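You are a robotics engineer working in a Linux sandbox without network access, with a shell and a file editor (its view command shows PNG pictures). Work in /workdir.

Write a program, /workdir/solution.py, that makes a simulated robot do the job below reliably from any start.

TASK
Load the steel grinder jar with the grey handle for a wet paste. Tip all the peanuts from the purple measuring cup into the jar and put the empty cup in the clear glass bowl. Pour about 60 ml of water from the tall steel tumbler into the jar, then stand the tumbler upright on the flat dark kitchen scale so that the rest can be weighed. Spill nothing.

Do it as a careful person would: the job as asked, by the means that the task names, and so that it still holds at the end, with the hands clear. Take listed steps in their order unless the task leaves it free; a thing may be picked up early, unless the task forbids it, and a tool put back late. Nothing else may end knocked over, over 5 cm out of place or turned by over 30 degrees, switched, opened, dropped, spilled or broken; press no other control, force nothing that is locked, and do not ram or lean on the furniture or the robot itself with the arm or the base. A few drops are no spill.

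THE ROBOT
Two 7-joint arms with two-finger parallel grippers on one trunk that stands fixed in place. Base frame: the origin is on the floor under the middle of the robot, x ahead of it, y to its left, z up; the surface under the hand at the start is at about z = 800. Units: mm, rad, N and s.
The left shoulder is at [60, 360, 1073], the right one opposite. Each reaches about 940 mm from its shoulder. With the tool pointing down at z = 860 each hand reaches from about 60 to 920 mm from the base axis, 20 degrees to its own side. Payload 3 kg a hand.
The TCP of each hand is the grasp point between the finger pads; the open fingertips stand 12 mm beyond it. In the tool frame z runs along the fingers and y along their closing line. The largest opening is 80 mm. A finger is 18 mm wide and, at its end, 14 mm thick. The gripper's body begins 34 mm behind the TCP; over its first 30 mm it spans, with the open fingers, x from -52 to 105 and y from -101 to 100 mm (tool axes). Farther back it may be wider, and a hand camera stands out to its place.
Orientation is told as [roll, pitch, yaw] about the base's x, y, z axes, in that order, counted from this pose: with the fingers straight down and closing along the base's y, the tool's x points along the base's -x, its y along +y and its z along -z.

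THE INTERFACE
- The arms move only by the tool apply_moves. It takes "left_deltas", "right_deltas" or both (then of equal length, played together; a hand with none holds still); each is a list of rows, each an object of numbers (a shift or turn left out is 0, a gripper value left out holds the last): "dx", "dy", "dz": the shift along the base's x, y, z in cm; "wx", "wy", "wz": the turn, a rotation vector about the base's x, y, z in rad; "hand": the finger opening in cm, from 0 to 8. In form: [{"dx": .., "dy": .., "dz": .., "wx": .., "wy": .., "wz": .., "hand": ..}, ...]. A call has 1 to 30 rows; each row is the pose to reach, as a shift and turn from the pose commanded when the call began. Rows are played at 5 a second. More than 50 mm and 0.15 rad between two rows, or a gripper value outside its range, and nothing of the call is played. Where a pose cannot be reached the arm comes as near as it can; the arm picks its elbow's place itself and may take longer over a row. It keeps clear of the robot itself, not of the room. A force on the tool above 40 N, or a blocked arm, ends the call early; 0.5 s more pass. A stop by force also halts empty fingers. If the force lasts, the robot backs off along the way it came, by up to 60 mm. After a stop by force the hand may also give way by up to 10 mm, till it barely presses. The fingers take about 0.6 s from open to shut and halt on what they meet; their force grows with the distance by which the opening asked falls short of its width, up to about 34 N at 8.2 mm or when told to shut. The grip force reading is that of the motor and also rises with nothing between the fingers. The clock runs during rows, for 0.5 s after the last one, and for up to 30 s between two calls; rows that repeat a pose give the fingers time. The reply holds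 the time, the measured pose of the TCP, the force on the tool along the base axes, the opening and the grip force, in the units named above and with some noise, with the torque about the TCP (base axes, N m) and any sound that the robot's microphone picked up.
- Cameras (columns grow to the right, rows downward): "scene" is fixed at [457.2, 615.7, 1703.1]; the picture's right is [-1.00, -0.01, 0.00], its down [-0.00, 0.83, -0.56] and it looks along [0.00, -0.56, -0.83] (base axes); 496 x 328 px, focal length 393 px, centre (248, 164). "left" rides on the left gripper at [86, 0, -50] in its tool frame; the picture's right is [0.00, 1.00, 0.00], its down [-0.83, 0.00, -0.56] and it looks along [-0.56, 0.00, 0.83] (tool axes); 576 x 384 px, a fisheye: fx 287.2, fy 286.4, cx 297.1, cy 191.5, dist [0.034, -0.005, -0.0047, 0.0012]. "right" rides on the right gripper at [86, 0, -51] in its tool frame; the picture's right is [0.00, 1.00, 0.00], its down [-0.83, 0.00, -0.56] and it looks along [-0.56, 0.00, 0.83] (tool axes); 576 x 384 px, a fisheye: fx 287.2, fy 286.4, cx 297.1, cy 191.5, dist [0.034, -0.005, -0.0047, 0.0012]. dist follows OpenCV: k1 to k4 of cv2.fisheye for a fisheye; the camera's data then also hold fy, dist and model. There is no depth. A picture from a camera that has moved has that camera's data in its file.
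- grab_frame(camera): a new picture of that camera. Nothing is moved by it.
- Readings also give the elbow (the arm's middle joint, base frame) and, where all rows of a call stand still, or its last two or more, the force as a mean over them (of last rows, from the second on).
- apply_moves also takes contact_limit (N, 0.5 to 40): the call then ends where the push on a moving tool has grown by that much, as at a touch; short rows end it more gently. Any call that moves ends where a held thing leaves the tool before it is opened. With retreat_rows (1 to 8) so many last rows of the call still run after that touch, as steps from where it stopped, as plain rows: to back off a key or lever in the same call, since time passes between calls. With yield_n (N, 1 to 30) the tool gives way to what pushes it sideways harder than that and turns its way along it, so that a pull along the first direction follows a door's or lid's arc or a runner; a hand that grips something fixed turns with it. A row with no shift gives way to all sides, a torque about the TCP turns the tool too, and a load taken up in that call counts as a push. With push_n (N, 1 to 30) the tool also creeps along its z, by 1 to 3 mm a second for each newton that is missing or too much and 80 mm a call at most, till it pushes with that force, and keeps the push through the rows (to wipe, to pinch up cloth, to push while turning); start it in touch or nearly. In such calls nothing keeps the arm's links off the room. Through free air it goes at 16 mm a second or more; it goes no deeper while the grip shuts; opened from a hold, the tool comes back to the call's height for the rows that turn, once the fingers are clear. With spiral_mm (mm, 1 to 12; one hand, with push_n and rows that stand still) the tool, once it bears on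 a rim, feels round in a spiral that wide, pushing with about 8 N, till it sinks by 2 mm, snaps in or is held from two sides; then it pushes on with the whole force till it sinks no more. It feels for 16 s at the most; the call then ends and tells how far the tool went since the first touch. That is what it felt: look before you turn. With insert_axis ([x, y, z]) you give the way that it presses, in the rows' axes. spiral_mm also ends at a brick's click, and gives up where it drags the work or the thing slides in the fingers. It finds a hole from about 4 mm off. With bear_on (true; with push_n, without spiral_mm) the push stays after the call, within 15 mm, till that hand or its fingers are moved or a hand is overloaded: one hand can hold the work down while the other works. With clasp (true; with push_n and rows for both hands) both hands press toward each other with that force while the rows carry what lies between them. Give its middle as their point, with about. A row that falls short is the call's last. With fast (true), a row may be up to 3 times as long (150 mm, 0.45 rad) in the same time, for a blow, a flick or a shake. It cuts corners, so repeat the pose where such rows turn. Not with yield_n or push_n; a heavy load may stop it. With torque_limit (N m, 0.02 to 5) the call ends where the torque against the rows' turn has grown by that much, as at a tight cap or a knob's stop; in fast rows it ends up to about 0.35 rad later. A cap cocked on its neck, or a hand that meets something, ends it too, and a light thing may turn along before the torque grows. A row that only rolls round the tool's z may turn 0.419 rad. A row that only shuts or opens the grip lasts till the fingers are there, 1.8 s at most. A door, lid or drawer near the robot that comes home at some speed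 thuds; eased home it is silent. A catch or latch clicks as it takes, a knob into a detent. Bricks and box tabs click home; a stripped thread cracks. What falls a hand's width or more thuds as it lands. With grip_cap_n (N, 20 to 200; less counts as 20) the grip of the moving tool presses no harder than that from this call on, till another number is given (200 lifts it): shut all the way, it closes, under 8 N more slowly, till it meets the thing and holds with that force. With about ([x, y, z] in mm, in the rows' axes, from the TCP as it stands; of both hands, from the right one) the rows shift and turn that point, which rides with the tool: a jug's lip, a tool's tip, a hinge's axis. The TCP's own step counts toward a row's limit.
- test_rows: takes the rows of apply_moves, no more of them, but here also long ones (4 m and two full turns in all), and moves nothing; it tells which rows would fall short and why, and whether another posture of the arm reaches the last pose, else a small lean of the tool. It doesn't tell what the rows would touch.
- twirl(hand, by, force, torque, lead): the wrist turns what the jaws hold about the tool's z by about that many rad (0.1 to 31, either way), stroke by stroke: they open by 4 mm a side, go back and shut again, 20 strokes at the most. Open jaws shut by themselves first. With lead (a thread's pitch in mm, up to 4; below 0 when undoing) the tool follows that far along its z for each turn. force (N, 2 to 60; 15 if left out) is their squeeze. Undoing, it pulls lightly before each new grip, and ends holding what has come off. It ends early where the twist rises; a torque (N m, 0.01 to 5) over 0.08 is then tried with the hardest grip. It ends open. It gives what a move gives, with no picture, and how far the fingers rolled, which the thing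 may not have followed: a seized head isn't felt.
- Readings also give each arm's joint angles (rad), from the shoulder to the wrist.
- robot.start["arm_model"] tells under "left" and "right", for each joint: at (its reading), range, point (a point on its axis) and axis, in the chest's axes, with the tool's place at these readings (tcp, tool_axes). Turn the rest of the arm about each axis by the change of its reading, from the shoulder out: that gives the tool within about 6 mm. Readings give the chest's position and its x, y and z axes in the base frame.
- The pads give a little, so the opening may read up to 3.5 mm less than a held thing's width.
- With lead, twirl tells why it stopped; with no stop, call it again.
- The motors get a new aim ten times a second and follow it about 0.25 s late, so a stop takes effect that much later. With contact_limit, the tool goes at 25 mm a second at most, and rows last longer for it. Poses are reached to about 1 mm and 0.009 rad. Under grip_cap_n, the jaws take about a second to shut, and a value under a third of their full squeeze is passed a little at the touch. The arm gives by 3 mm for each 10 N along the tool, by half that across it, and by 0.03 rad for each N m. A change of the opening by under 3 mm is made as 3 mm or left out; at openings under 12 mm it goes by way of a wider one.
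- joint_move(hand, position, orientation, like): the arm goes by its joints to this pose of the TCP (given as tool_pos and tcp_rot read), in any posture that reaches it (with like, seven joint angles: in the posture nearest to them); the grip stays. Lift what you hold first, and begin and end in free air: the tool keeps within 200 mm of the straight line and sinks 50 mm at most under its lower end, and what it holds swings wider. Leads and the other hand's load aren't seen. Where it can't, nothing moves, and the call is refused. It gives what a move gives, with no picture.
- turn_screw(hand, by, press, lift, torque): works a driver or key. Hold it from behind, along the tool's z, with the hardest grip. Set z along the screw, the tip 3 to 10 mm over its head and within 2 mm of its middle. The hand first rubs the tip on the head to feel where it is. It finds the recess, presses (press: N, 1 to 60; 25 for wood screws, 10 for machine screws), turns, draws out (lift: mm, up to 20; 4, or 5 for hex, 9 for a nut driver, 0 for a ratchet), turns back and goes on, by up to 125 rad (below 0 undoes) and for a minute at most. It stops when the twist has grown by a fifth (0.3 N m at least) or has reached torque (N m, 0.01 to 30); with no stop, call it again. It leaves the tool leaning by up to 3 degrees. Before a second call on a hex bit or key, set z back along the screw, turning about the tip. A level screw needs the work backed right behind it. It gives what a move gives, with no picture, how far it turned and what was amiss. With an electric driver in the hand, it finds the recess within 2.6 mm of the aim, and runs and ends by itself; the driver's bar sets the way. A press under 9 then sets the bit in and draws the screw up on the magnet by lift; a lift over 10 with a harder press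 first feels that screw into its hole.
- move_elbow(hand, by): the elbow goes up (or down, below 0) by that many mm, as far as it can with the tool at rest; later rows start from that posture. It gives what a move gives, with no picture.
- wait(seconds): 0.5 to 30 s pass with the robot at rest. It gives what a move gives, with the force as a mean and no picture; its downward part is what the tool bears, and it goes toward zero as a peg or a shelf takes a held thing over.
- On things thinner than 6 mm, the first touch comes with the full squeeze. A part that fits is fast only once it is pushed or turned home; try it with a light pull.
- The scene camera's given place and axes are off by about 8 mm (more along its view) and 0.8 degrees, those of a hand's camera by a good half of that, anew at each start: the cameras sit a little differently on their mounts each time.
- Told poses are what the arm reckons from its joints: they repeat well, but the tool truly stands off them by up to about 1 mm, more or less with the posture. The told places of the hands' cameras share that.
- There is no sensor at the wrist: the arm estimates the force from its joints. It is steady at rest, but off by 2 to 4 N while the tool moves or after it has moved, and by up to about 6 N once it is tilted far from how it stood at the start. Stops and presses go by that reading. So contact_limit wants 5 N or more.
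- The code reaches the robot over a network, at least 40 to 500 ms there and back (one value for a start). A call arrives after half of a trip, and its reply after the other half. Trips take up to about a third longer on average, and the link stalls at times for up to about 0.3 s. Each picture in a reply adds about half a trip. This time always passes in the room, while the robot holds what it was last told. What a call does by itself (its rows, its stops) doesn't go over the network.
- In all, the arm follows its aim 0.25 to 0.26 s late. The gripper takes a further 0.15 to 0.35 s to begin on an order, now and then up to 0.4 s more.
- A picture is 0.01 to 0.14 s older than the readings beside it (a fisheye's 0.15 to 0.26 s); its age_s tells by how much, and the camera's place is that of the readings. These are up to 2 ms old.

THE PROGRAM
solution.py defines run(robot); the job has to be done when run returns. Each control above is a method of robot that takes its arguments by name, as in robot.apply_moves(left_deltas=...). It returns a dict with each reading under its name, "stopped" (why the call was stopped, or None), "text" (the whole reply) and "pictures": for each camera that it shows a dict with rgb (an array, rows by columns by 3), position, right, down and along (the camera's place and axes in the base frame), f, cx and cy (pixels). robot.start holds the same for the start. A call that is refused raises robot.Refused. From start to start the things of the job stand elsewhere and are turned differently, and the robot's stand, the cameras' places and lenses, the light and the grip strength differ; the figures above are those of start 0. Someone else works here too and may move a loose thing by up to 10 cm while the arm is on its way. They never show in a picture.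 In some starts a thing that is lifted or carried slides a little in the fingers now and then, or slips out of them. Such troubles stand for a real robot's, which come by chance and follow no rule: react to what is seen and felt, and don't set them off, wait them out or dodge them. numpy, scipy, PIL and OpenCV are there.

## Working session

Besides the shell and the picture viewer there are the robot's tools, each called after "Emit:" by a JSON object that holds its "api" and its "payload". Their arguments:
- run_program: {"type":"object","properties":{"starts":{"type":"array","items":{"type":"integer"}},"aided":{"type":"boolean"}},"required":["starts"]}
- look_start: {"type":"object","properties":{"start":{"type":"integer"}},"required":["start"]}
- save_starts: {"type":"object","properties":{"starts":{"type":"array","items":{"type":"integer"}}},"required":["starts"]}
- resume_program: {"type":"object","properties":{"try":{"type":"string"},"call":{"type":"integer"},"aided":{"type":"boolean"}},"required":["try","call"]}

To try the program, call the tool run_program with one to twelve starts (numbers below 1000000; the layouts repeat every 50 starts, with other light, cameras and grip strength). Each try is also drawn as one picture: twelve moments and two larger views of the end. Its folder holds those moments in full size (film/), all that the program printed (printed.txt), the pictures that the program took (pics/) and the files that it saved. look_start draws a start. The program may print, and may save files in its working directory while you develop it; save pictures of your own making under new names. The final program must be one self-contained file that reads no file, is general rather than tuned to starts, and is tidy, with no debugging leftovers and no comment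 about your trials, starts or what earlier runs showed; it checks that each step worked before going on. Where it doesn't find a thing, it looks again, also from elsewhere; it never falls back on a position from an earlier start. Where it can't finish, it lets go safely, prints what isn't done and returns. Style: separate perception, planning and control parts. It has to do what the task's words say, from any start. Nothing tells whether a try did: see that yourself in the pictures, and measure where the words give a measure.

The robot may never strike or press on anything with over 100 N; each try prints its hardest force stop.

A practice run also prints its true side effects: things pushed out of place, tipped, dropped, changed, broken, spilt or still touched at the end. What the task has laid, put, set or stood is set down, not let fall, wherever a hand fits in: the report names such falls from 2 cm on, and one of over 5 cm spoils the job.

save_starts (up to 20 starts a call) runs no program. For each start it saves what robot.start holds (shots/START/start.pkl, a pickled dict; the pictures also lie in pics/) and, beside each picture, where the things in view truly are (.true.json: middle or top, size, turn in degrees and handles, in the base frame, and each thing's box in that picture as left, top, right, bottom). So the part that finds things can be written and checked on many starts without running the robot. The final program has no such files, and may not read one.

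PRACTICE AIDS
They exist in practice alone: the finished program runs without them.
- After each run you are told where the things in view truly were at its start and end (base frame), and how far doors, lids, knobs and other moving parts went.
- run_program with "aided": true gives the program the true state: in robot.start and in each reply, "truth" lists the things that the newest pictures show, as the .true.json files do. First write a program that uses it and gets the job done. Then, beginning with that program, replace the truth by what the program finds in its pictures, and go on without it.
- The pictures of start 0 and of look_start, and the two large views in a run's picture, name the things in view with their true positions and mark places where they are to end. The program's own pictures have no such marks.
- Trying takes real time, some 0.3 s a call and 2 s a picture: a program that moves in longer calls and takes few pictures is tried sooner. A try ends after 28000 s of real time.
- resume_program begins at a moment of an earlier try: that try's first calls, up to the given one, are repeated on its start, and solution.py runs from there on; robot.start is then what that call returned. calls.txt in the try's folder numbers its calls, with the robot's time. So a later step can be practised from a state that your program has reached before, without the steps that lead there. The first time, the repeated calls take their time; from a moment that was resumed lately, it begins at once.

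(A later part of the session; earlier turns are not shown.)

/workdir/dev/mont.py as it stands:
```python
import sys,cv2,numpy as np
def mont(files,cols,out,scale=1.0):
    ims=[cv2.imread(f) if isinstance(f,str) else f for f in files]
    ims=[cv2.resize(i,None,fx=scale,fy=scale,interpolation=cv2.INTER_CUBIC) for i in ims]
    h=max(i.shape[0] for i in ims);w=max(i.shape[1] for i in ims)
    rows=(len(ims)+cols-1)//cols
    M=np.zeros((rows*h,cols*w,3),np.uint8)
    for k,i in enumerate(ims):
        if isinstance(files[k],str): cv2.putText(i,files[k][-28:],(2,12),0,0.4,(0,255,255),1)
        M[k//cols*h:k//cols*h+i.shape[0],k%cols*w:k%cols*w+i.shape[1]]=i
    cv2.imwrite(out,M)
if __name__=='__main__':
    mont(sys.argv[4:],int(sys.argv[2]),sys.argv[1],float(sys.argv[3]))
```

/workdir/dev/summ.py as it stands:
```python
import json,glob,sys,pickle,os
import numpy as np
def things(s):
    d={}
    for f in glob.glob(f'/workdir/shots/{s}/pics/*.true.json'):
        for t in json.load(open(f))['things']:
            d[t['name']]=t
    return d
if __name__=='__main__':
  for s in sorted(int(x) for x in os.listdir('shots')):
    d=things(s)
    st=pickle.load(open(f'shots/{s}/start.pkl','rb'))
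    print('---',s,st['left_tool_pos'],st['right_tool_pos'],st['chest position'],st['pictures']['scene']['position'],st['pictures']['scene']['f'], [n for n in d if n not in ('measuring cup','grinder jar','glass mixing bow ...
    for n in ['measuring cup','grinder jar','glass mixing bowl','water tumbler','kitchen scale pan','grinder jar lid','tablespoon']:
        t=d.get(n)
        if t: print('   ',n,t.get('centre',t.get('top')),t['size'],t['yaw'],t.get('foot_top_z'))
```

```bash
cd /workdir && cat src/d_control.py && cat dev/x_debug.py && cat dev/build.sh
```

```text
# ======================================================================================
# Control
# ======================================================================================

# Paces, in mm and rad a row
BRISK, STEADY, LIFT, SLOW, CREEP = (42, 0.13), (24, 0.1), (15, 0.08), (9, 0.05), (2, 0.02)
JUMP_HEIGHT = TABLE + 310.0  # the least height of the tool for moves by the joints
GOAL = {"cup": "bowl", "tumbler": "scale"}
TASKS = {"cup": ["tipping the peanuts into the jar", "putting the cup in the bowl"],
         "tumbler": ["pouring the water into the jar", "standing the tumbler on the scale"]}


class Setback(Exception):
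    """A step did not go as planned; the job goes on from what is then seen and felt."""


class Missing(Setback):
    """A thing has to be sought on the whole table."""


class Failure(Exception):
    """The job cannot be finished."""


class Arm:
    """One arm with its gripper, its camera and its latest readings."""

    def __init__(self, robot, side, chain):
        self.robot, self.side, self.chain = robot, side, chain
        self.mount = np.zeros(6)
        self.read(robot.start)
        self.aim = self.pose

    def read(self, reply):
        turn = Rotation.from_euler("xyz", reply[f"{self.side}_tcp_rot"]).as_rotvec()
        self.pose = twist(np.r_[reply[f"{self.side}_tool_pos"], turn]) @ TOOL_DOWN
        self.joints = np.array(reply[f"{self.side}_joint angles"])
        self.width = reply[f"{self.side}_width"]

    def play(self, poses, opening=None, **limits):
        """Play one call; tells whether it ran to its end."""
        rows = []
        for pose in poses:
            move, turn = difference(self.aim, pose)
            rows.append(dict(zip(("dx", "dy", "dz", "wx", "wy", "wz"), np.r_[move / 10, turn].tolist())))
            if opening is not None:
                rows[-1]["hand"] = float(opening) / 10
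        reply = self.robot.apply_moves(**{f"{self.side}_deltas": rows}, **limits)
        self.read(reply)
        move, turn = difference(self.pose, poses[-1])
        arrived = np.linalg.norm(move) < 6 and np.linalg.norm(turn) < 0.05
        self.aim = poses[-1] if arrived and not reply["stopped"] else self.pose
        if not arrived and not reply["stopped"]:
            raise Setback(f"the {self.side} arm fell short of its aim")
        return not reply["stopped"]

    def move(self, poses, pace, opening=None):
        for rows in timed_rows([self.aim, *poses], *pace):
            if not self.play(rows, opening):
                raise Setback(f"the {self.side} arm was stopped")

    def feel(self, pose, pace, limit):
        """Move toward a pose until something is touched; tells whether that happened."""
        return not all(self.play(rows, contact_limit=limit) for rows in timed_rows([self.aim, pose], *pace))

    def set_opening(self, opening):
        self.play([self.aim] * 2, opening)

    def rise(self, height, pace):
        if self.aim[2, 3] < height - 1:
            self.move([shift(z=height - self.aim[2, 3]) @ self.aim], pace)

    def take_posture(self, posture, opening=80.0):
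        """Bring the empty hand to a posture, by way of a height at which it can swing freely."""
        goal = self.chain.forward(posture[None])[0][0]
        high = shift(z=max(0, JUMP_HEIGHT - goal[2, 3])) @ goal
        for pose in straight(goal, high, 12):
            posture = self.chain.step(posture[None], pose[None])[0][0]
        if np.abs(posture - self.joints).max() > 0.02:
            self.rise(JUMP_HEIGHT, BRISK)
            orientation = Rotation.from_matrix((high @ TOOL_DOWN)[:3, :3]).as_euler("xyz")
            self.read(self.robot.joint_move(hand=self.side, position=high[:3, 3].tolist(),
                                            orientation=orientation.tolist(), like=posture.tolist()))
            self.aim = self.pose
            if distance(self.pose, high) > 10:
                raise Setback(f"the {self.side} arm did not reach its posture")
        if distance(self.aim, goal) > 5 or abs(self.width - opening) > 4:
            self.move([goal], BRISK, opening)

    def look(self):
        self.read(self.robot.wait(seconds=0.7))
        picture = self.robot.grab_frame(camera=self.side)["pictures"][self.side]
        return View(picture, self.pose, self.width, self.mount)


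class Job:
    """The steps of the job, with what is known of the things and of the vessel in the hand."""

    def __init__(self, robot):
        chest = shift(*robot.start["chest position"])
        chest[:3, :3] = np.transpose(robot.start["chest axes"])
        self.chains = {side: Chain(robot.start["arm_model"][side], chest) for side in ("right", "left")}
        self.arms = {side: Arm(robot, side, chain) for side, chain in self.chains.items()}
        self.arm = self.arms["left"]  # the one at work; the other rests aside
        self.calibrated = set()
        self.things = {}
        self.steps = {name: [pour_options, goal_options] for name in ("cup", "tumbler")}
        self.name = "cup"  # the vessel whose turn it is
        self.grip = None
        self.first_volume = None

    @property
    def vessel(self):
        return self.arm.aim @ np.linalg.inv(self.grip.pose)

    def carry(self, poses, pace):
        self.arm.move(list(np.array(poses) @ self.grip.pose), pace)

    def change_to(self, side):
        if self.arm.side != side:
            self.arm.take_posture(self.arm.chain.rest)
            self.arm = self.arms[side]

    # ---- looking

    def survey(self):
        """Look over the table with both empty hands, from other places if something is missing."""
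        wanted = [name for name in SURFACE if self.steps.get(name) != []]
        views, found = [], {}
        for offset in ((0, 0), (30, -110), (-70, 110)):
            for side, arm in self.arms.items():
                self.change_to(side)
                first, *others = survey_poses(arm.chain.side, *offset)
                arm.take_posture(arm.chain.solve(first[None])[0][0])
                own = [arm.look()]
                for pose in others:
                    arm.move([pose], BRISK)
                    own.append(arm.look())
                mount = arm.mount if side in self.calibrated else calibrate(own, arm.mount)
                if mount is not None:
                    arm.mount = mount
                    self.calibrated.add(side)
                    views += own
            if len(self.calibrated) == len(self.arms):
                found.update({name: locate(name, views) for name in wanted if found.get(name) is None})
                if all(pose is not None for pose in found.values()):
                    self.things = found
                    return
        raise Failure("did not find the " + ", ".join(name for name in wanted if found.get(name) is None))

    def beside_vessel(self, view):
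        return view.without(self.name, self.vessel) if self.grip else view

    def seek(self, name):
        """Look for a thing from several places around the hand; tells whether it was found."""
        home, views, pose = self.arm.aim, [], None
        for viewpoint in Planner(self.chains, self.things).viewpoints(self.arm.side, self.arm.joints, home):
            self.arm.move([viewpoint], STEADY)
            views.append(self.beside_vessel(self.arm.look()))
            self.arm.move([home], STEADY)
            pose = locate(name, views, self.things[name])
            if pose is not None:
                self.things[name] = pose
                break
        return pose is not None

    def take_stock(self, target):
        """From carrying height, see whether the things and the held vessel are still as planned."""
        view = self.arm.look()
        before = dict(self.things)
        slid = self.grip and self.check_hold(view)
        view = self.beside_vessel(view)
        for name in before:
            if self.grip and name == self.name:
                continue
            pose, gone = confirm(name, view, before[name])
            if name == target and pose is not None:
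                self.things[name] = pose
            elif (gone or name == target) and not self.seek(name) and name == target:
                raise Missing(f"the {name} is not where it was")
        changed = [name for name in before if differ(name, before[name], self.things[name], 14)]
        if changed or slid:
            raise Setback(f"the {changed[0]} has been moved" if changed else f"the {self.name} has slid")

    def check_hold(self, view):
        """Take note of how the vessel sits in the fingers; tells whether it has slid far."""
        expected = view.tool @ np.linalg.inv(self.grip.pose)
        pose = held_pose(self.name, view, expected) if self.holding() else None
        if pose is None:
            raise Setback(f"the {self.name} does not show in the fingers")
        if differ(self.name, expected, pose, 4):
            self.grip = replace(self.grip, pose=np.linalg.inv(pose) @ view.tool)
        return differ(self.name, expected, pose, 8)

    def holding(self):
        return self.grip is not None and self.arm.width > self.grip.width - 12

    # ---- picking up and setting down

    def pick_up(self):
        name = self.name
        pick, only_to_turn = Planner(self.chains, self.things).best_pick(name, self.steps[name])
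        if pick is None:
            raise Failure(f"found no safe way to handle the {name}")
        self.change_to(pick.side)
        arm, grip = self.arm, pick.grip
        arm.take_posture(pick.posture, grip.opening)
        self.take_stock(name)

        def grasp():
            place = self.things[name]
            return standing(*place[:2, 3], heading(place if name == "cup" else pick.vessel)) @ grip.pose

        def aim_anew():
            pose = confirm(name, arm.look().with_fingers(), self.things[name])[0]
            if pose is None:
                raise Setback(f"the {name} is no longer under the hand")
            self.things[name] = pose

        arm.move([shift(z=58) @ grasp()], STEADY)
        aim_anew()
        arm.move([shift(z=42) @ grasp()], SLOW)
        if arm.feel(grasp(), (5, 0.02), 9):
            raise Setback(f"the hand met something on its way down to the {name}")
        arm.set_opening(0)
        if abs(arm.width - grip.width) > 6:
            arm.set_opening(grip.opening)
            raise Setback(f"the fingers did not close on the {name}")
        self.grip = replace(grip, pours=not only_to_turn)
        self.carry([raised(self.vessel)], LIFT)

    def set_down(self, path):
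        """Lower the vessel along a path until it touches, let go, and look at it from above."""
        end = path[-1]
        self.carry([*path[:3], shift(z=45) @ end], STEADY)
        if self.check_hold(self.arm.look()):
            raise Setback(f"the {self.name} has slid")
        self.carry([shift(z=12) @ end], SLOW)
        for _ in range(3):
            self.arm.feel(shift(z=-5) @ end @ self.grip.pose, CREEP, 5)
            if self.vessel[2, 3] < end[2, 3] + 5:
                break
        self.let_go()
        self.things[self.name] = end
        return self.arm.look()

    def let_go(self):
        opening, self.grip = self.grip.opening, None
        self.arm.set_opening(opening)
        self.arm.rise(self.arm.aim[2, 3] + 100, LIFT)

    def put_back(self, planner):
        """Stand the vessel on the table again, turned so that it can be taken in a better way."""
        own = self.things[self.name] @ turn_z(np.arange(0, 360, 15 if self.name == "tumbler" else 360) * DEG)
        places, costs = planner.regrasp_places(self.name, self.steps[self.name])
        options = set_down_options(self.name, self.grip, self.things, np.concatenate([places, own]),
                                   np.r_[costs, np.full(len(own), 50.0)])
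        route = planner.route(self.arm.side, self.arm.joints, self.vessel, self.grip, options, 0.3)
        if route is None:
            raise Failure(f"found no place to stand the {self.name}")
        self.carry(route.transit, STEADY)
        self.take_stock(None)
        self.set_down(route.path)

    def put_away(self, route):
        goal = GOAL[self.name]
        planned = self.things[goal]
        self.take_stock(goal)
        path = shift(*difference(planned, self.things[goal])[0]) @ route.path
        view = self.set_down(path)
        if self.name == "cup":
            there = cup_shows_in(view, self.things[goal])
        else:
            pose = held_pose(self.name, view, path[-1])
            there = pose is not None and distance(pose, path[-1]) < 20
        if not there:
            raise Failure(f"the {self.name} does not show in its place")
        del self.things[self.name]

    # ---- pouring

    def tilt(self, way, start, end, pace):
        tilts = np.linspace(start, end, 2 + int(abs(end - start) / (4 * DEG)))
        self.carry(pour_poses(self.name, self.things["jar"], way, tilts), pace)

    def check_before_flow(self):
        view = self.arm.look()
        if self.check_hold(view):
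            raise Setback(f"the {self.name} has slid")
        if confirm("jar", self.beside_vessel(view), self.things["jar"])[1]:
            raise Setback("the jar is no longer under the lip")

    def pour_peanuts(self, way):
        safe, full = 45 * DEG, FULL_TILT["cup"]
        self.tilt(way, 0, safe, LIFT)
        self.check_before_flow()
        self.tilt(way, safe, full, (8, 2.8 * DEG))
        for _ in range(3):
            if not peanuts_show(self.arm.look(), self.vessel):
                break
            self.carry(pour_poses("cup", self.things["jar"], way, full - np.tile([14, 0], 3) * DEG), BRISK)
        self.tilt(way, full, 0, STEADY)
        view = self.arm.look()
        self.check_hold(view)
        if peanuts_show(view, self.vessel):
            raise Setback("there are still peanuts in the cup")

    def water_left(self):
        for _ in range(3):
            view = self.arm.look()
            measured = measure_water(view, self.vessel)
            if measured:
                self.grip = replace(self.grip, pose=np.linalg.inv(measured[0]) @ view.tool)
                return measured[1]
            self.arm.rise(self.arm.aim[2, 3] + 12, SLOW)
        raise Setback("the water's level does not show")

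    def pour_water(self, way):
        """Tilt to where the tumbler holds just what is to stay in it, measure, and top up."""
        volume = self.water_left()
        if self.first_volume is None:
            self.first_volume = volume
        rest = max(self.first_volume - DOSE, water_kept(FULL_TILT["tumbler"]) + 1)
        end = tilt_that_keeps(rest)
        for _ in range(4):
            if volume < rest + 6:
                break
            safe = max(tilt_that_keeps(volume) - 7 * DEG, 0)
            self.tilt(way, 0, safe, (12, 4 * DEG))
            self.check_before_flow()
            self.tilt(way, safe, end, (4, 0.8 * DEG))
            self.arm.play([self.arm.aim] * 14)
            self.tilt(way, end, 0, (12, 4 * DEG))
            volume = self.water_left()
            end = min(end + tilt_that_keeps(rest) - tilt_that_keeps(volume), FULL_TILT["tumbler"])
        print(f"Poured {self.first_volume - volume:.0f} ml of water.")
        if self.first_volume - volume < DOSE - 10:
            raise Failure("too little water came out")

    # ---- the whole job

    def advance(self):
        """Do the next thing that the vessel needs."""
        steps = self.steps[self.name]
        if not self.things:
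            return self.survey()
        if not self.grip:
            return self.pick_up()
        planner = Planner(self.chains, self.things)
        route = self.grip.pours and planner.route(self.arm.side, self.arm.joints, self.vessel, self.grip,
                                                  steps[0](self.name, self.grip, self.things), 0.3)
        if not route:
            return self.put_back(planner)
        self.carry(route.transit, STEADY)
        if steps[0] is goal_options:
            self.put_away(route)
            return steps.pop(0)
        self.take_stock("jar")
        (self.pour_peanuts if self.name == "cup" else self.pour_water)(route.way)
        steps.pop(0)
        return self.carry([raised(self.vessel)], STEADY)

    def recover(self, setback):
        """Come back to carrying height, with the vessel upright if it is still held."""
        if self.grip and not self.holding():
            print(f"The {self.name} has slipped out of the fingers.")
            self.grip = None
        if self.grip:
            self.carry(righting(self.name, self.vessel), LIFT)
            if isinstance(setback, Missing):
                self.put_back(Planner(self.chains, self.things))
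        self.arm.rise(CARRY_HEIGHT + (0 if self.grip else 40), LIFT)
        if isinstance(setback, Missing):
            self.things = {}

    def work(self):
        setback = None
        for _ in range(40):
            if not self.steps["cup"]:
                self.name = "tumbler"
            if not self.steps[self.name]:
                return
            try:
                if setback:
                    self.recover(setback)
                setback = None
                self.advance()
            except (Setback, self.arm.robot.Refused) as error:
                print(f"Trying anew: {error}.")
                setback = error
        raise Failure("too many setbacks")

    def finish(self):
        """Stand down whatever is still held, and take the hand clear."""
        if self.holding():
            try:
                self.carry(righting(self.name, self.vessel), LIFT)
                self.put_back(Planner(self.chains, self.things))
            except (Setback, Failure):
                if self.grip:
                    place = standing(*self.things[self.name][:2, 3], heading(self.vessel))
                    self.carry([raised(place)], STEADY)
                    self.arm.feel(shift(z=-10) @ place @ self.grip.pose, (5, 0.02), 6)
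                    self.let_go()
        self.arm.take_posture(self.arm.chain.rest)


def run(robot):
    job = Job(robot)
    try:
        job.work()
    except Failure as error:
        print(f"Stopping: {error}.")
    finally:
        try:
            job.finish()
        except (Setback, robot.Refused) as error:
            print(f"Could not take the hand clear: {error}.")
    undone = [task for name, tasks in TASKS.items() for task in tasks[len(tasks) - len(job.steps[name]):]]
    print("Not done: " + "; ".join(undone) + "." if undone else "The job is done.")


# ---------------------------------------------------------------- practice-only recording
import pickle,sys,time,traceback
np.set_printoptions(precision=2,suppress=True,linewidth=220)
REC=[];TR={};LOG=open('log.txt','w');NOW=[0]
def log(*a): print('%6.1f'%NOW[0],*a,file=LOG,flush=True)
def fmt(x):
    if isinstance(x,np.ndarray) and x.shape==(4,4): return '<%.1f %.1f %.1f yaw %.1f tilt %.1f>'%(*x[:3,3],heading(x)/DEG,np.arccos(np.clip(x[2,2],-1,1))/DEG*(1 if x[2,0]<=0 else -1))
    if isinstance(x,(tuple,list)): return '('+', '.join(map(fmt,x))+')'
    if isinstance(x,(float,np.floating)): return '%.2f'%x
    if isinstance(x,Grip): return 'Grip L%.0f lean%.0f'%(-x.pose[0,3],np.arccos(-x.pose[2,2])/DEG)
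    if isinstance(x,Pick): return 'Pick %s %.1f %s %s %s'%(x.side,x.cost,fmt(x.vessel),fmt(x.grip),x.posture)
    if isinstance(x,Route): return 'Route %.1f %s %s'%(x.cost,fmt(x.way if x.way.ndim==2 else x.way/[DEG,DEG,1]),x.posture)
    return str(x)
def traced(f,n):
    def g(*a,**k):
        top=sys._getframe(1).f_code.co_name not in('rehearsed','best_pick','measure_water')
        if top: DBG.clear()
        r=f(*a,**k)
        if top: log(n,[x for x in a if isinstance(x,str)],fmt(r),fmt(DBG),'rel '+fmt(np.linalg.inv(a[2])@r) if n=='held_pose' and r is not None else '')
        return r
    return g
for n in('locate','confirm','held_pose','measure_water','peanuts_show','cup_shows_in','calibrate'): globals()[n]=traced(globals()[n],n)
for n in('best_pick','route'): setattr(Planner,n,traced(getattr(Planner,n),n))
class Spy:
    def __init__(s,r): s.r=r;s.start=r.start;s.Refused=r.Refused
    def __getattr__(s,n):
        def call(**k):
            rep=getattr(s.r,n)(**k);NOW[0]=rep.get('time_s',NOW[0])
            f=sys._getframe(1);a=f.f_locals.get('self');names=[]
            while f and f.f_code.co_name not in('work','advance','run'): names.append(f.f_code.co_name);f=f.f_back
            if n=='grab_frame':
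                TR.update({t['name']:t for t in rep.get('truth',[])})
                REC.append(dict(tag='s' if names[1]=='survey' else names[1],side=a.side,picture=rep['pictures'][a.side],tool=a.pose,width=a.width,truth=dict(TR),mount=a.mount,things=dict(JOB[0].things),grip=JOB[0].grip and JOB[0].grip.pose,name=JOB[0].name))
                log('PIC',len(REC)-1,names[1:],*[(t['centre'],t['yaw'],t['tilt']) for t in rep.get('truth',[]) if JOB[0].name in t['name'].split()])
            elif n!='wait':
                d=a.side
                log(' ','<'.join(x for x in names if x not in('play','move','carry','<genexpr>')),d[0],rep[d+'_tool_pos'],'w',rep[d+'_width'],'F',rep[d+'_contact_force'],'q',np.array(rep[d+'_joint angles']),rep['stopped'] or '',*[l[:300] for l in rep['text'].split('\n') if 'reach' in l or 'sound' in l or 'heard' in l])
            return rep
        return call
JOB=[];_init=Job.__init__
def init(s,r): _init(s,r);JOB.append(s)
Job.__init__=init
_run=run
def run(robot):
    t0=time.time()
    try: _run(Spy(robot))
    finally:
        pickle.dump(REC,open('rec.pkl','wb'));log('real',time.time()-t0)
cd /workdir; cat src/[a-d]_*.py dev/x_debug.py > solution.py; python3 -m pyflakes solution.py 2>/dev/null | head; python3 -c "compile(open('/workdir/solution.py').read(),'s','exec')"
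```

```bash
cd /workdir && sed -n 178,215p src/c_planning.py && cat src/b_perception.py
```

```text
    lip = rim[rim[:, 2].argmin()]
    path = np.array([shift(*lip) @ twist(np.r_[0, 0, 0, share * turn]) @ shift(*-lip) @ vessel
                     for share in np.linspace(0, 1, 9)])
    lowest = apply(path, np.vstack([ring(*RIM[name], 24), ring(RIM[name][0], 0, 24)]))[..., 2].min(1)
    return [*(shift(z=np.maximum(CARRY_HEIGHT - 20 - lowest, 0)) @ path), raised(path[-1])]


def tilt_that_keeps(volume):
    tilts = np.arange(88, 4, -1) * DEG
    return np.interp(volume, [water_kept(tilt) for tilt in tilts], tilts)


def pour_poses(name, jar, way, tilts):
    """Poses of a vessel that is tilted with its lip over the jar.

    A way holds the direction of the pour, the place of the lip on the rim, and extra height.
    """
    radius, height = RIM[name]
    direction, lip, extra = np.moveaxis(np.asarray(way, float), -1, 0)[..., None]
    before_middle = {"cup": 8.0, "tumbler": 20.0}[name]
    overhang = RIM["jar"][0] + 2 - before_middle
    sine, cosine = np.maximum(np.sin(tilts), 1e-3), np.maximum(np.cos(tilts), 0)
    over_rim = np.minimum((overhang * cosine + 9) / np.where(cosine > 0, sine, 1), height * cosine + 14)
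    return (shift(jar[0, 3], jar[1, 3], TABLE + RIM["jar"][1] + 2 + over_rim + extra)
            @ turn_z(direction) @ shift(-before_middle) @ turn_y(tilts)
            @ shift(-radius, 0, -height) @ turn_z(-lip))


@dataclass(eq=False)
class Grip:
    pose: np.ndarray  # of the tool, in the vessel's frame
    width: float  # of the vessel between the pads
    cost: float = 0.0
    pours: bool = True  # the others only serve to turn the vessel on the table


@dataclass
class Options:

# ======================================================================================
# Perception
# ======================================================================================

WHOLE_TABLE = np.array([(170.0, -720.0), (1030.0, 580.0)])


def blur(image, sigma):
    return cv2.GaussianBlur(np.asarray(image, np.float32), (0, 0), sigma)


def plane_grid(low, high, z, step):
    x, y = np.meshgrid(*(np.arange(a, b + step / 2, step) for a, b in zip(low, high)), indexing="ij")
    return np.stack([x, y, np.full(x.shape, z)], -1)


class View:
    """A picture of a hand's fisheye camera; `mount` corrects the camera's told pose."""

    def __init__(self, picture, tool, opening, mount):
        axes = Rotation.from_matrix(np.transpose([picture[key] for key in ("right", "down", "along")]))
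        self.told = twist(np.r_[picture["position"], axes.as_rotvec()])
        self.pose, self.tool = self.told @ twist(mount), tool
        self.focal = np.array([picture["f"], picture["fy"]])
        self.centre = np.array([picture["cx"], picture["cy"]])
        self.distortion = np.r_[picture["dist"][::-1], 1.0]
        red, green, blue = np.moveaxis(np.asarray(picture["rgb"], np.float32), -1, 0)
        self.grey = (red + green + blue) / 3
        self.purple = np.clip(((blue - green) / (blue + green + 20) - 0.08) / 0.25, 0, 1) * (red > green - 3)
        self.tan = blur((np.minimum(red, green) - blue) / (green + blue + 20), 1.5)
        self.boxes = hand_boxes(opening)
        self.clear = self.past(self.boxes[:5])

    def project(self, points):
        local = (points - self.pose[:3, 3]) @ self.pose[:3, :3]
        off_axis = np.hypot(local[..., 0], local[..., 1]) + 1e-9
        angle = np.minimum(np.arctan2(off_axis, local[..., 2]), 1.5)
        scale = angle * np.polyval(self.distortion, angle ** 2) / off_axis
        return local[..., :2] * scale[..., None] * self.focal + self.centre

    def rays(self, pixels):
        flat = (pixels - self.centre) / self.focal
        angle = radius = np.linalg.norm(flat, axis=-1, keepdims=True) + 1e-9
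        for _ in range(4):
            angle = radius / np.polyval(self.distortion, angle ** 2)
        return np.concatenate([flat * np.sin(angle) / radius, np.cos(angle)], -1) @ self.pose[:3, :3].T

    def on_table(self, pixels):
        rays = self.rays(pixels)
        return self.pose[:2, 3] + rays[:, :2] * (TABLE - self.pose[2, 3]) / rays[:, 2:]

    def sample(self, points, *images):
        pixels = self.project(points).astype(np.float32).reshape(len(points), -1, 2)
        return [cv2.remap(image, pixels, None, cv2.INTER_LINEAR).reshape(points.shape[:-1]) for image in images]

    def past(self, boxes):
        """1 where the picture shows the room, 0 at its border and on these boxes of the hand."""
        rows, columns = self.grey.shape
        pixels = np.stack(np.meshgrid(np.arange(1.5, columns, 4), np.arange(1.5, rows, 4)), -1)
        origin = (self.pose[:3, 3] - self.tool[:3, 3]) @ self.tool[:3, :3]
        rays = self.rays(pixels) @ self.tool[:3, :3] + 1e-12
        clear = np.linalg.norm(pixels - self.centre, axis=-1) < 1.06 * self.focal[0]
        for box in boxes:
            reach = (box[:, None, None] - origin) / rays
            clear &= np.maximum(reach.min(0).max(-1), 0) > reach.max(0).min(-1)
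        clear[[0, -1]] = clear[:, [0, -1]] = False
        return cv2.resize(clear.astype(np.float32), (columns, rows))

    def with_fingers(self):
        """This view with the fingers left in, for a vessel that shows in front of them."""
        view = copy(self)
        view.clear = self.past(self.boxes[4:5])
        return view

    def without(self, name, pose):
        """This view without the part that a held vessel covers."""
        view = copy(self)
        view.clear = self.clear.copy()
        radius, height = RIM[name]
        parts = [np.vstack([ring(radius + (5 if name == "cup" else 2.5), height, 36), ring(radius, 0, 36)])]
        if name == "cup":
            parts.append(lattice(range(-100, -10, 20), (-21, 21), (HANDLE_HEIGHT,)))
        for part in parts:
            cv2.fillConvexPoly(view.clear, cv2.convexHull(self.project(apply(pose, part)).astype(np.int32)), 0)
        return view


def table_matches(first, second, reach):
    """Pixels of two views that show the same bits of the table's grain."""
    step, half = 1.4, 14
    grid = plane_grid(*WHOLE_TABLE, TABLE, step)
    grains, usable = [], True
    for view in (first, second):
        grey, clear = view.sample(grid, np.log(view.grey + 10), view.clear)
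        grains.append(blur(grey, 0.8) - blur(grey, 4))
        usable &= ndimage.minimum_filter(clear, 2 * half + 9) > 0.9
    far = half + reach
    pairs = []
    for i, j in product(*(range(far, size - far, 16) for size in usable.shape)):
        if not usable[i, j]:
            continue
        fit = cv2.matchTemplate(grains[1][i - far:i + far + 1, j - far:j + far + 1],
                                grains[0][i - half:i + half + 1, j - half:j + half + 1], cv2.TM_CCOEFF_NORMED)
        u, v = np.unravel_index(fit.argmax(), fit.shape)
        if fit[u, v] > 0.65 and 0 < min(u, v) and max(u, v) < 2 * reach:
            offset = [u + peak_offset(*fit[u - 1:u + 2, v]) - reach, v + peak_offset(*fit[u, v - 1:v + 2]) - reach, 0]
            pairs.append([grid[i, j], grid[i, j] + step * np.array(offset)])
    pairs = np.reshape(pairs, (-1, 2, 3))
    return first.project(pairs[:, 0]), second.project(pairs[:, 1])


def peak_offset(before, top, after):
    return 0.5 * (before - after) / np.minimum(before - 2 * top + after, -1e-9)


def calibrate(views, mount):
    """The mount correction with which the views of one camera agree on the table, or None."""
    spread = np.array([4, 4, 4, 0.008, 0.008, 0.008])

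    def misfit(trial, matches):
        for view in views:
            view.pose = view.told @ twist(trial)
        return np.concatenate([(a.on_table(in_a) - b.on_table(in_b)).ravel() for a, b, (in_a, in_b) in matches]
                              + [0.3 * trial / spread])

    for reach in (16, 4):
        matches = [(a, b, table_matches(a, b, reach)) for a, b in combinations(views, 2)]
        fit = least_squares(misfit, mount, x_scale=spread, loss="soft_l1", f_scale=0.3, args=(matches,))
        mount = fit.x
    return mount if np.sum(np.abs(misfit(mount, matches)) < 0.7) > 100 else None


def box_depth(x, y, half_x, half_y):
    return np.minimum(half_x - np.abs(x), half_y - np.abs(y))


def appearance(name, view, grid, step):
    """Maps, over a level plane, of the traits that mark a thing, and of how well they are seen."""
    offset = grid - view.pose[:3, 3]
    height = max(-offset[0, 0, 2], 1.0)
    pixel_size = (offset ** 2).sum(-1) / (height * view.focal[0])
    image = view.purple if name == "cup" else view.grey
    plane, clear = view.sample(grid, blur(image, min(0.35 * step * view.focal[0] / height, 2.5)), view.clear)
    steep = np.linalg.norm(offset, axis=-1) < 2.5 * height
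    weight = ndimage.minimum_filter(clear, 5) * np.clip((3.6 - pixel_size) / 1.5, 0, 2) * steep

    def relative(values):
        return values / max(np.percentile(values[weight > 0], 70) if weight.any() else 0, 0.1)

    if name == "cup":
        return [plane], weight
    if name == "scale":
        grain = blur(np.abs(blur(plane, 0.5) - blur(plane, 1.2)), 1.0)
        return [np.clip(1.7 - 4.5 * relative(grain), 0, 1)], weight
    slope_x, slope_y = np.gradient(np.log(plane + 25))
    slope = slope_x + 1j * slope_y
    edge_direction = ndimage.gaussian_filter(slope ** 2, 0.8) / (blur(np.abs(slope) ** 2, 0.8) + 0.06 ** 2)
    return [edge_direction, np.clip(2 * relative(plane) - 1.3, 0, 1)], weight


def template(name, around, yaw):
    """Regions around a turned thing, each with a trait and the factor by which it speaks for the thing."""
    x, y, _ = np.moveaxis(around @ turn_z(yaw)[:3, :3], -1, 0)
    radius = np.hypot(x, y)
    if name == "scale":
        depth = box_depth(x, y, *SCALE_HALF)
        printed = np.maximum(box_depth(x + 83, y + 15, 16, 48), box_depth(x - 92, y, 6, 23))
        return [((depth > 7) & (depth < 28) & (printed < -6), 0, 1),
                ((depth < 1) & (depth > -18) | (printed > 0), 0, -1)]
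    if name == "cup":
        depth = np.maximum(RIM[name][0] - radius, box_depth(x + 58, y, 38, handle_half_width(x)))
        return [((depth > 0) & (depth < 4.5), 0, 1), ((depth < -3) & (depth > -10), 0, -0.8)]
    regions = [(np.abs(radius - RIM[name][0]) < 1.6, 0, np.exp(-2j * (np.arctan2(y, x) + yaw)))]
    if name == "tumbler":
        regions.append(((radius > 18) & (radius < 32), 1, -0.8))
    return regions


def search(name, views, area, yaws):
    """The pose within an area that fits a standing thing best, its score and its share in view."""
    step, size, level = {"cup": (2.0, 55, 33), "scale": (3.0, 56, SCALE_HEIGHT), "tumbler": (1.5, 50, 94),
                         "jar": (1.5, 42, 102), "bowl": (2.0, 52, 87)}[name]
    grid = plane_grid(area[0] - size * step, area[1] + size * step, TABLE + level, step)
    traits, weights = map(np.array, zip(*(appearance(name, view, grid, step) for view in views)))
    seen = np.minimum(weights.sum(0), 1)
    traits = (traits * weights[:, None]).sum(0) / np.maximum(weights.sum(0), 1)
    around = plane_grid([-size * step] * 2, [size * step] * 2, 0, step)
    best = None, -np.inf, 0
    for yaw in yaws:
        score, shares = 0, []
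        for region, trait, factor in template(name, around, yaw):
            share = signal.correlate(seen, region / region.sum(), "valid", "fft")
            total = signal.correlate(traits[trait], np.conj(factor) * region / region.sum(), "valid", "fft")
            score += total.real / (share + 0.02 if shares else np.maximum(0.75 * share + 0.25, 0.5))
            shares.append(share)
        peak = np.unravel_index(score.argmax(), score.shape)
        if score[peak] > best[1]:
            best = standing(*grid[size:, size:][peak][:2], yaw), score[peak], shares[0][peak]
    return best


def rim_contour(radius, z, count=90):
    return ring(radius, z, count), ring(1, 0, count)


def cup_contour():
    angle = np.arange(-130, 131, 5) * DEG
    spout = np.abs(angle) < 30 * DEG
    facing = np.where(spout, np.sign(angle) * 30 * DEG, angle)
    radius = RIM["cup"][0] / np.cos(np.where(spout, 30 * DEG - np.abs(angle), 0))
    rows = [(r * np.cos(a), r * np.sin(a), 34.3, np.cos(f), np.sin(f), 0) for r, a, f in zip(radius, angle, facing)]
    rows += [(x, side * handle_half_width(x), 32.5, -0.07, side, 0) for x, side in product(range(-84, -26, 3), (-1, 1))]
    rows += [(x, y, 32.5, -1, 0, 0) for x, y in product((-43.3, -96.2), range(-5, 6, 2))]
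    return np.hsplit(np.array(rows), 2)


CONTOUR = {"cup": cup_contour(), "tumbler": rim_contour(34.3, 94.4, 240),
           "jar": rim_contour(*RIM["jar"]), "bowl": rim_contour(*RIM["bowl"])}


def edge_profiles(view, image, points, normals, reach):
    """The image's slope across a contour, and which of the contour's points are in the clear."""
    offsets = np.linspace(-reach, reach, 41)
    profile, clear = view.sample(points[:, None] + offsets[:, None] * normals[:, None], image, view.clear)
    return ndimage.gaussian_filter1d(profile, max(1, 8 / reach), order=1), offsets, clear[:, 8:-8].min(1) > 0.9


def strongest(response, offsets):
    peak = response[:, 1:-1].argmax(1) + 1
    around = np.take_along_axis(response, peak[:, None] + [-1, 0, 1], 1).T
    return offsets[peak] + np.clip(peak_offset(*around), -1, 1) * (offsets[1] - offsets[0])


def edge_rays(name, view, pose, reach):
    """Rays to the edges that a view shows near a thing's contour."""
    points, normals = CONTOUR[name]
    places, across = apply(pose, points), normals @ pose[:3, :3].T
    image = {"cup": -view.purple, "tumbler": -1 / (view.grey + 25)}.get(name, np.sqrt(view.grey))
    response, offsets, seen = edge_profiles(view, image, places, across, reach)
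    if name == "tumbler":
        response = ndimage.gaussian_filter1d(response, 2.5, axis=0, mode="wrap")
    elif name != "cup":
        response = ndimage.gaussian_filter1d(np.abs(response), 35 / reach)
    rays = places + strongest(response, offsets)[:, None] * across - view.pose[:3, 3]
    seen &= -rays @ pose[:3, 2] > 0.5 * np.linalg.norm(rays, axis=1)
    return np.stack(np.broadcast_arrays(points, normals, view.pose[:3, 3], rays))[:, seen]


def refine(name, views, pose_of, spread, reaches):
    """Fit a contour to the edges in the views.

    `pose_of` makes a pose of values that are expected within `spread` of zero. Gives the pose,
    the share of the contour that is in view, and the share of that which lies on an edge.
    """
    spread = np.array(spread, float)

    def misfit(values, points, normals, origins, rays):
        inverse = np.linalg.inv(pose_of(values))
        origins, rays = apply(inverse, origins), rays @ inverse[:3, :3].T
        hits = origins + rays * (points[:, 2:] - origins[:, 2:]) / rays[:, 2:]
        return np.r_[((hits - points) * normals).sum(1), 0.5 * values / spread]

    values = np.zeros(len(spread))
    for reach in reaches:
        edges = np.concatenate([edge_rays(name, view, pose_of(values), reach) for view in views], 1)
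        fit = least_squares(misfit, values, x_scale=spread, loss="cauchy", f_scale=reach / 8, args=tuple(edges))
        values = fit.x
    on_edge = np.abs(fit.fun[:-len(spread)]) < reaches[-1] / 4
    return pose_of(values), len(on_edge) / len(CONTOUR[name][0]), on_edge.sum() / max(len(on_edge), 1)


def jar_with_handle(views, jar):
    """The jar turned toward the pale bar that is the top of its handle, if that shows."""
    yaws = np.arange(0, 360, 3) * DEG
    points = apply(jar @ turn_z(yaws), lattice(range(64, 101, 4), (-14.5, -6, 6, 14.5), (110,)))
    total = count = 0
    for view in views:
        grey, clear = view.sample(points.reshape(len(yaws), -1, 4, 3), np.log(view.grey + 25), view.clear)
        seen = clear.min(-1) > 0.9
        contrast = grey[..., 1:3].min(-1) - grey[..., ::3].max(-1)
        total += (np.clip(contrast, -0.1, 0.3) * seen).sum(1)
        count += seen.sum(1)
    score = total / (count + 5)
    return jar @ turn_z(yaws[score.argmax()]) if score.max() > 0.08 else None


def standing_fit(name, views, coarse):
    if name not in CONTOUR:
        return coarse
    spread = (5, 5, 0.1 if name == "cup" else 1e-4)
    return refine(name, views, lambda v: coarse @ shift(*v[:2]) @ turn_z(v[2]), spread, (9, 6, 5))[0]


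def yaw_range(name, middle, most):
    return middle + np.arange(-most, most + 1, 6) * DEG if name in ("cup", "scale") else [middle]


def locate(name, views, last=None):
    """The pose of a standing thing, sought around where it last was or else anywhere, or None."""
    area = WHOLE_TABLE if last is None else last[:2, 3] + [[-130], [130]]
    pose, score, _ = search(name, views, area, yaw_range(name, 0, 180))
    DBG.append((name,'locate',score))
    if score < (0.5 if name == "cup" else 0.58):
        return None
    pose = standing_fit(name, views, pose)
    return jar_with_handle(views, pose) if name == "jar" else pose


def confirm(name, view, last):
    """The thing's pose if it shows about where it last was, else None; and whether it is gone."""
    pose, score, seen = search(name, [view], last[:2, 3] + [[-9], [9]], yaw_range(name, heading(last), 6))
    DBG.append((name,'confirm',score,seen))
    if score < 0.45:
        return None, seen > 0.6 and score < 0.35
    return standing_fit(name, [view], pose), False


def held_pose(name, view, expected):
    """The pose of a vessel that may have slid between the pads, or None if it does not show."""
    view = view.with_fingers()
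    in_tool = np.linalg.inv(view.tool) @ expected
    spread = (5, 1, 5, 0.1 if name == "cup" else 1e-4, 0.02 if name == "cup" else 1e-4)

    def pose_of(values):
        return view.tool @ shift(*values[:3]) @ turn_y(values[3]) @ in_tool @ turn_z(values[4])

    for reaches in ((4, 2.5, 2.5), (14, 9, 6, 4, 2.5)):
        pose, seen, fits = refine(name, [view], pose_of, spread, reaches)
        DBG.append((seen,fits))
        if seen > 0.4 and fits > 0.65:
            return pose
    return None


def water_disc(view, tumbler, pitches):
    """The tumbler's pose and the water's level in it, from the pale disc of the surface.

    The disc's size tells the level, and its place within the rim how far the tumbler leans.
    """
    height = RIM["tumbler"][1]
    outward = ring(1, 0, 120)
    image = -np.log(view.grey + 10)

    def pitched(pitch):
        return tumbler @ shift(z=height) @ turn_y(pitch) @ shift(z=-height)

    def edges(level, pitch, reach):
        pose = pitched(pitch)
        points = outward * inner_radius(level)
        points[:, 2] = level - points @ pose[2, :3] / pose[2, 2]
        response, offsets, seen = edge_profiles(view, image, apply(pose, points), outward @ pose[:3, :3].T, reach)
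        to_camera = (np.linalg.inv(pose) @ view.pose)[:3, 3] - points
        at_rim = points + to_camera * (height - points[:, 2:]) / to_camera[:, 2:]
        seen &= np.hypot(at_rim[:, 0], at_rim[:, 1]) < inner_radius(height) - 3
        return response[seen], offsets, outward[seen], to_camera[:, 2].mean()

    def support(guess):
        response = edges(*guess, 3.0)[0]
        return np.clip(response[:, 13:28].max(1), 0, 0.04).sum() / max(len(response), 50)

    level, pitch = max(product(np.arange(8.0, 86.0, 2.5), pitches), key=support)
    for reach in (3.0, 2.0, 2.0, 2.0):
        response, offsets, normals, depth = edges(level, pitch, reach)
        if len(normals) < 30:
            return None
        found = strongest(response, offsets)
        fit = least_squares(lambda x: normals[:, :2] @ x[:2] + x[2] - found, np.zeros(3), loss="cauchy", f_scale=0.2)
        pitch -= fit.x[0] / max(height - level, 15)
        level = np.clip(level + fit.x[2] / (WALL_SLOPE + inner_radius(level) / depth), 4, 90)
    DBG.append(np.mean(np.abs(fit.fun) < 0.4))
    return (pitched(pitch), level) if np.mean(np.abs(fit.fun) < 0.4) > 0.6 else None


def measure_water(view, tumbler):
    """The pose of the held, upright tumbler and the volume of its water, or None."""
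    for pitches in (np.arange(-14, 15, 2) * DEG, [0.0]):
        tumbler = held_pose("tumbler", view, tumbler)
        disc = None if tumbler is None else water_disc(view.with_fingers(), tumbler, pitches)
        if disc is None:
            return None
        tumbler, level = disc
    return tumbler, water_volume(level)


def peanuts_show(view, cup):
    """Whether anything of a peanut's colour and of some size is seen within the cup's rim."""
    disc = plane_grid((-26, -26), (26, 26), RIM["cup"][1], 1.0)
    tan = view.sample(apply(cup, disc), view.tan)[0]
    DBG.append(np.sum((tan > 0.02) & (np.hypot(disc[..., 0], disc[..., 1]) < 25)))
    return np.sum((tan > 0.02) & (np.hypot(disc[..., 0], disc[..., 1]) < 25)) > 12


def cup_shows_in(view, bowl):
    floor = plane_grid((-70, -70), (70, 70), 35.0, 2.0)
    purple = view.sample(apply(bowl, floor), view.purple)[0]
    return 4 * purple[np.hypot(floor[..., 0], floor[..., 1]) < 70].sum() > 1500
DBG=[]
```

```bash
cd /workdir && cat dev/tp.py dev/lib.py; ls runs shots 2>/dev/null | head -120
```

```text
from lib import *
C=mkchains()
def desc(pk):
    g=pk.grip.pose;return '%s lean%.0f yaw%.0f c%.1f'%(pk.side[0],np.arccos(-g[2,2])/DEG,heading(g@leaning(0))/DEG,pk.cost)
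def sim(T):
    T=dict(T);out=[]
    for name in ('cup','tumbler'):
        steps=[pour_options,goal_options]
        for att in range(4):
            P=Planner(C,T);pk,turn=P.best_pick(name,steps)
            if pk is None: out.append('NOPICK');break
            out.append('| '+desc(pk));q=pk.posture;st=raised(pk.vessel)
            while steps and not turn:
                r=P.route(pk.side,q,st,pk.grip,P.options(steps[0],name,pk.grip),0.3)
                if not r: break
                out.append(('pour%s'%(r.way/[DEG,DEG,1]).round().astype(int).tolist() if steps[0] is pour_options else 'goal')+'%.1f'%r.cost);q=r.posture;st=r.path[0];steps=steps[1:]
            if not steps: break
            r=P.route(pk.side,q,st,pk.grip,set_down_options(pk.grip,*P.regrasp_places(name,steps),surface_points(T,[name])),0.3)
            if not r: out.append('NOTABLE');break
            T[name]=r.way;out.append('table%.1f'%r.cost)
        else: out.append('LOOP')
        if name=='cup': T['cup']=T['bowl']
    return ' '.join(out)
def randlay(rng):
    L=[layout(s) for s in range(20)]
    while True:
        base=L[rng.integers(20)]['scale'];T={'scale':base}
        for n in ('jar','bowl','tumbler','cup'):
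            l=L[rng.integers(20)];p=l[n][:2,3]-l['scale'][:2,3]+base[:2,3]+rng.uniform(-20,20,2)
            T[n]=standing(*p,rng.uniform(0,6.28))
        if rng.random()<.5:
            n=rng.choice(['jar','bowl','tumbler','cup']);a=rng.uniform(0,6.28);T[n]=shift(*(rng.uniform(40,100)*np.array([np.cos(a),np.sin(a)])))@T[n]
        if min(T[n][0,3]-r for n,r in(('cup',30),('tumbler',36),('bowl',60)))<base[0,3]-140: continue
        ok=all(np.linalg.norm(apply(T[a],SURFACE[a])[:,None,:2]-apply(T[b],SURFACE[b])[None,:,:2],axis=-1).min()>25 and distance(T[a],T[b])>90 for a,b in combinations(T,2))
        if ok: return T
if __name__=='__main__':
  for s in range(int(sys.argv[1]),int(sys.argv[2])):
    T=layout(s) if s<20 else randlay(np.random.default_rng(s));t0=time.time()
    print(s,sim(T),'%.0fs'%(time.time()-t0),flush=True)
import sys,pickle,time,glob,json,os
sys.path.insert(0,'/workdir/dev')
os.environ['OMP_NUM_THREADS']='1';os.environ['OPENBLAS_NUM_THREADS']='1'
for f in sorted(glob.glob('/workdir/src/[a-d]_*.py')): exec(compile(open(f).read(),f,'exec'))
np.set_printoptions(precision=2,suppress=True,linewidth=200)
import summ
from mont import mont
def truth_things(d):
    T={}
    if 'measuring cup' in d: t=d['measuring cup'];T['cup']=standing(*t['centre'][:2],(t['yaw']+180)*DEG)@shift(35.7)
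    if 'grinder jar' in d: t=d['grinder jar'];T['jar']=standing(*t['centre'][:2],(t['yaw']+180)*DEG)@shift(-23)
    if 'glass mixing bowl' in d: T['bowl']=standing(*d['glass mixing bowl']['centre'][:2])
    if 'water tumbler' in d: T['tumbler']=standing(*d['water tumbler']['centre'][:2])
    if 'kitchen scale pan' in d: t=d['kitchen scale pan'];T['scale']=standing(*t['top'][:2],(t['yaw']+90)*DEG)@shift(-18)
    return T
def layout(s): return truth_things(summ.things(s))
def mkchains(s=0):
    st=pickle.load(open(f'/workdir/shots/{s}/start.pkl','rb'))
    return {k:Chain(v,shift(0,0,1073)) for k,v in st['arm_model'].items()}
def oldrec(run):
    "snaps.pkl of the early runs as records"
    out=[];TR={}
    for t,c,r in pickle.load(open(f'/workdir/runs/{run}/snaps.pkl','rb')):
        if c=='scene': continue
        p=r['pictures'][c];TR.update({x['name']:x for x in r['truth']})
        st=pickle.load(open('/workdir/shots/0/start.pkl','rb'))
        def cp(p): return twist(np.r_[p['position'],Rotation.from_matrix(np.transpose([p[k] for k in('right','down','along')])).as_rotvec()])
        tool0=twist(np.r_[st[c+'_tool_pos'],Rotation.from_euler('xyz',st[c+'_tcp_rot']).as_rotvec()])@TOOL_DOWN
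        w=80 if t in('s','pre','at') else (70.5 if '007' in run else 35)
        out.append(dict(tag=t,side=c,picture=p,tool=cp(p)@np.linalg.inv(cp(st['pictures'][c]))@tool0,width=w,truth=dict(TR)))
    return out
def rec(run):
    f=f'/workdir/runs/{run}/rec.pkl'
    return pickle.load(open(f,'rb')) if os.path.exists(f) else oldrec(run)
def mkview(r,m=np.zeros(6)): return View(r['picture'],r['tool'],r['width'],m)
def mounts(run,R,redo=False):
    f=f'/tmp/mount_{run}.pkl'
    if redo or not os.path.exists(f):
        M={}
        for side in('left','right'):
            V=[mkview(r) for r in R if r['side']==side and (r['tag']=='s' or ('start0' in run and run<'009' and r['tag'] in('pre',)))][:4]
            if V: M[side]=calibrate(V,np.zeros(6))
        pickle.dump(M,open(f,'wb'))
    return pickle.load(open(f,'rb'))
runs:
002_start0
003_start0
004_start3
005_start0
006_start0
007_start0
008_start0
009_start1
009_start10
009_start15
009_start3
009_start4
009_start5
009_start6
009_start7
010_start1
010_start3
010_start4
011_start3
011_start4
012_start0
012_start1
012_start2
012_start4
012_start5
012_start6
012_start7
012_start8
013_start3
013_start4
013_start50
013_start52
013_start53
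013_start54
013_start56
013_start6
014_start0
015_start0

shots:
0
1
10
11
12
13
14
15
16
17
18
19
2
3
4
5
6
7
8
9
```

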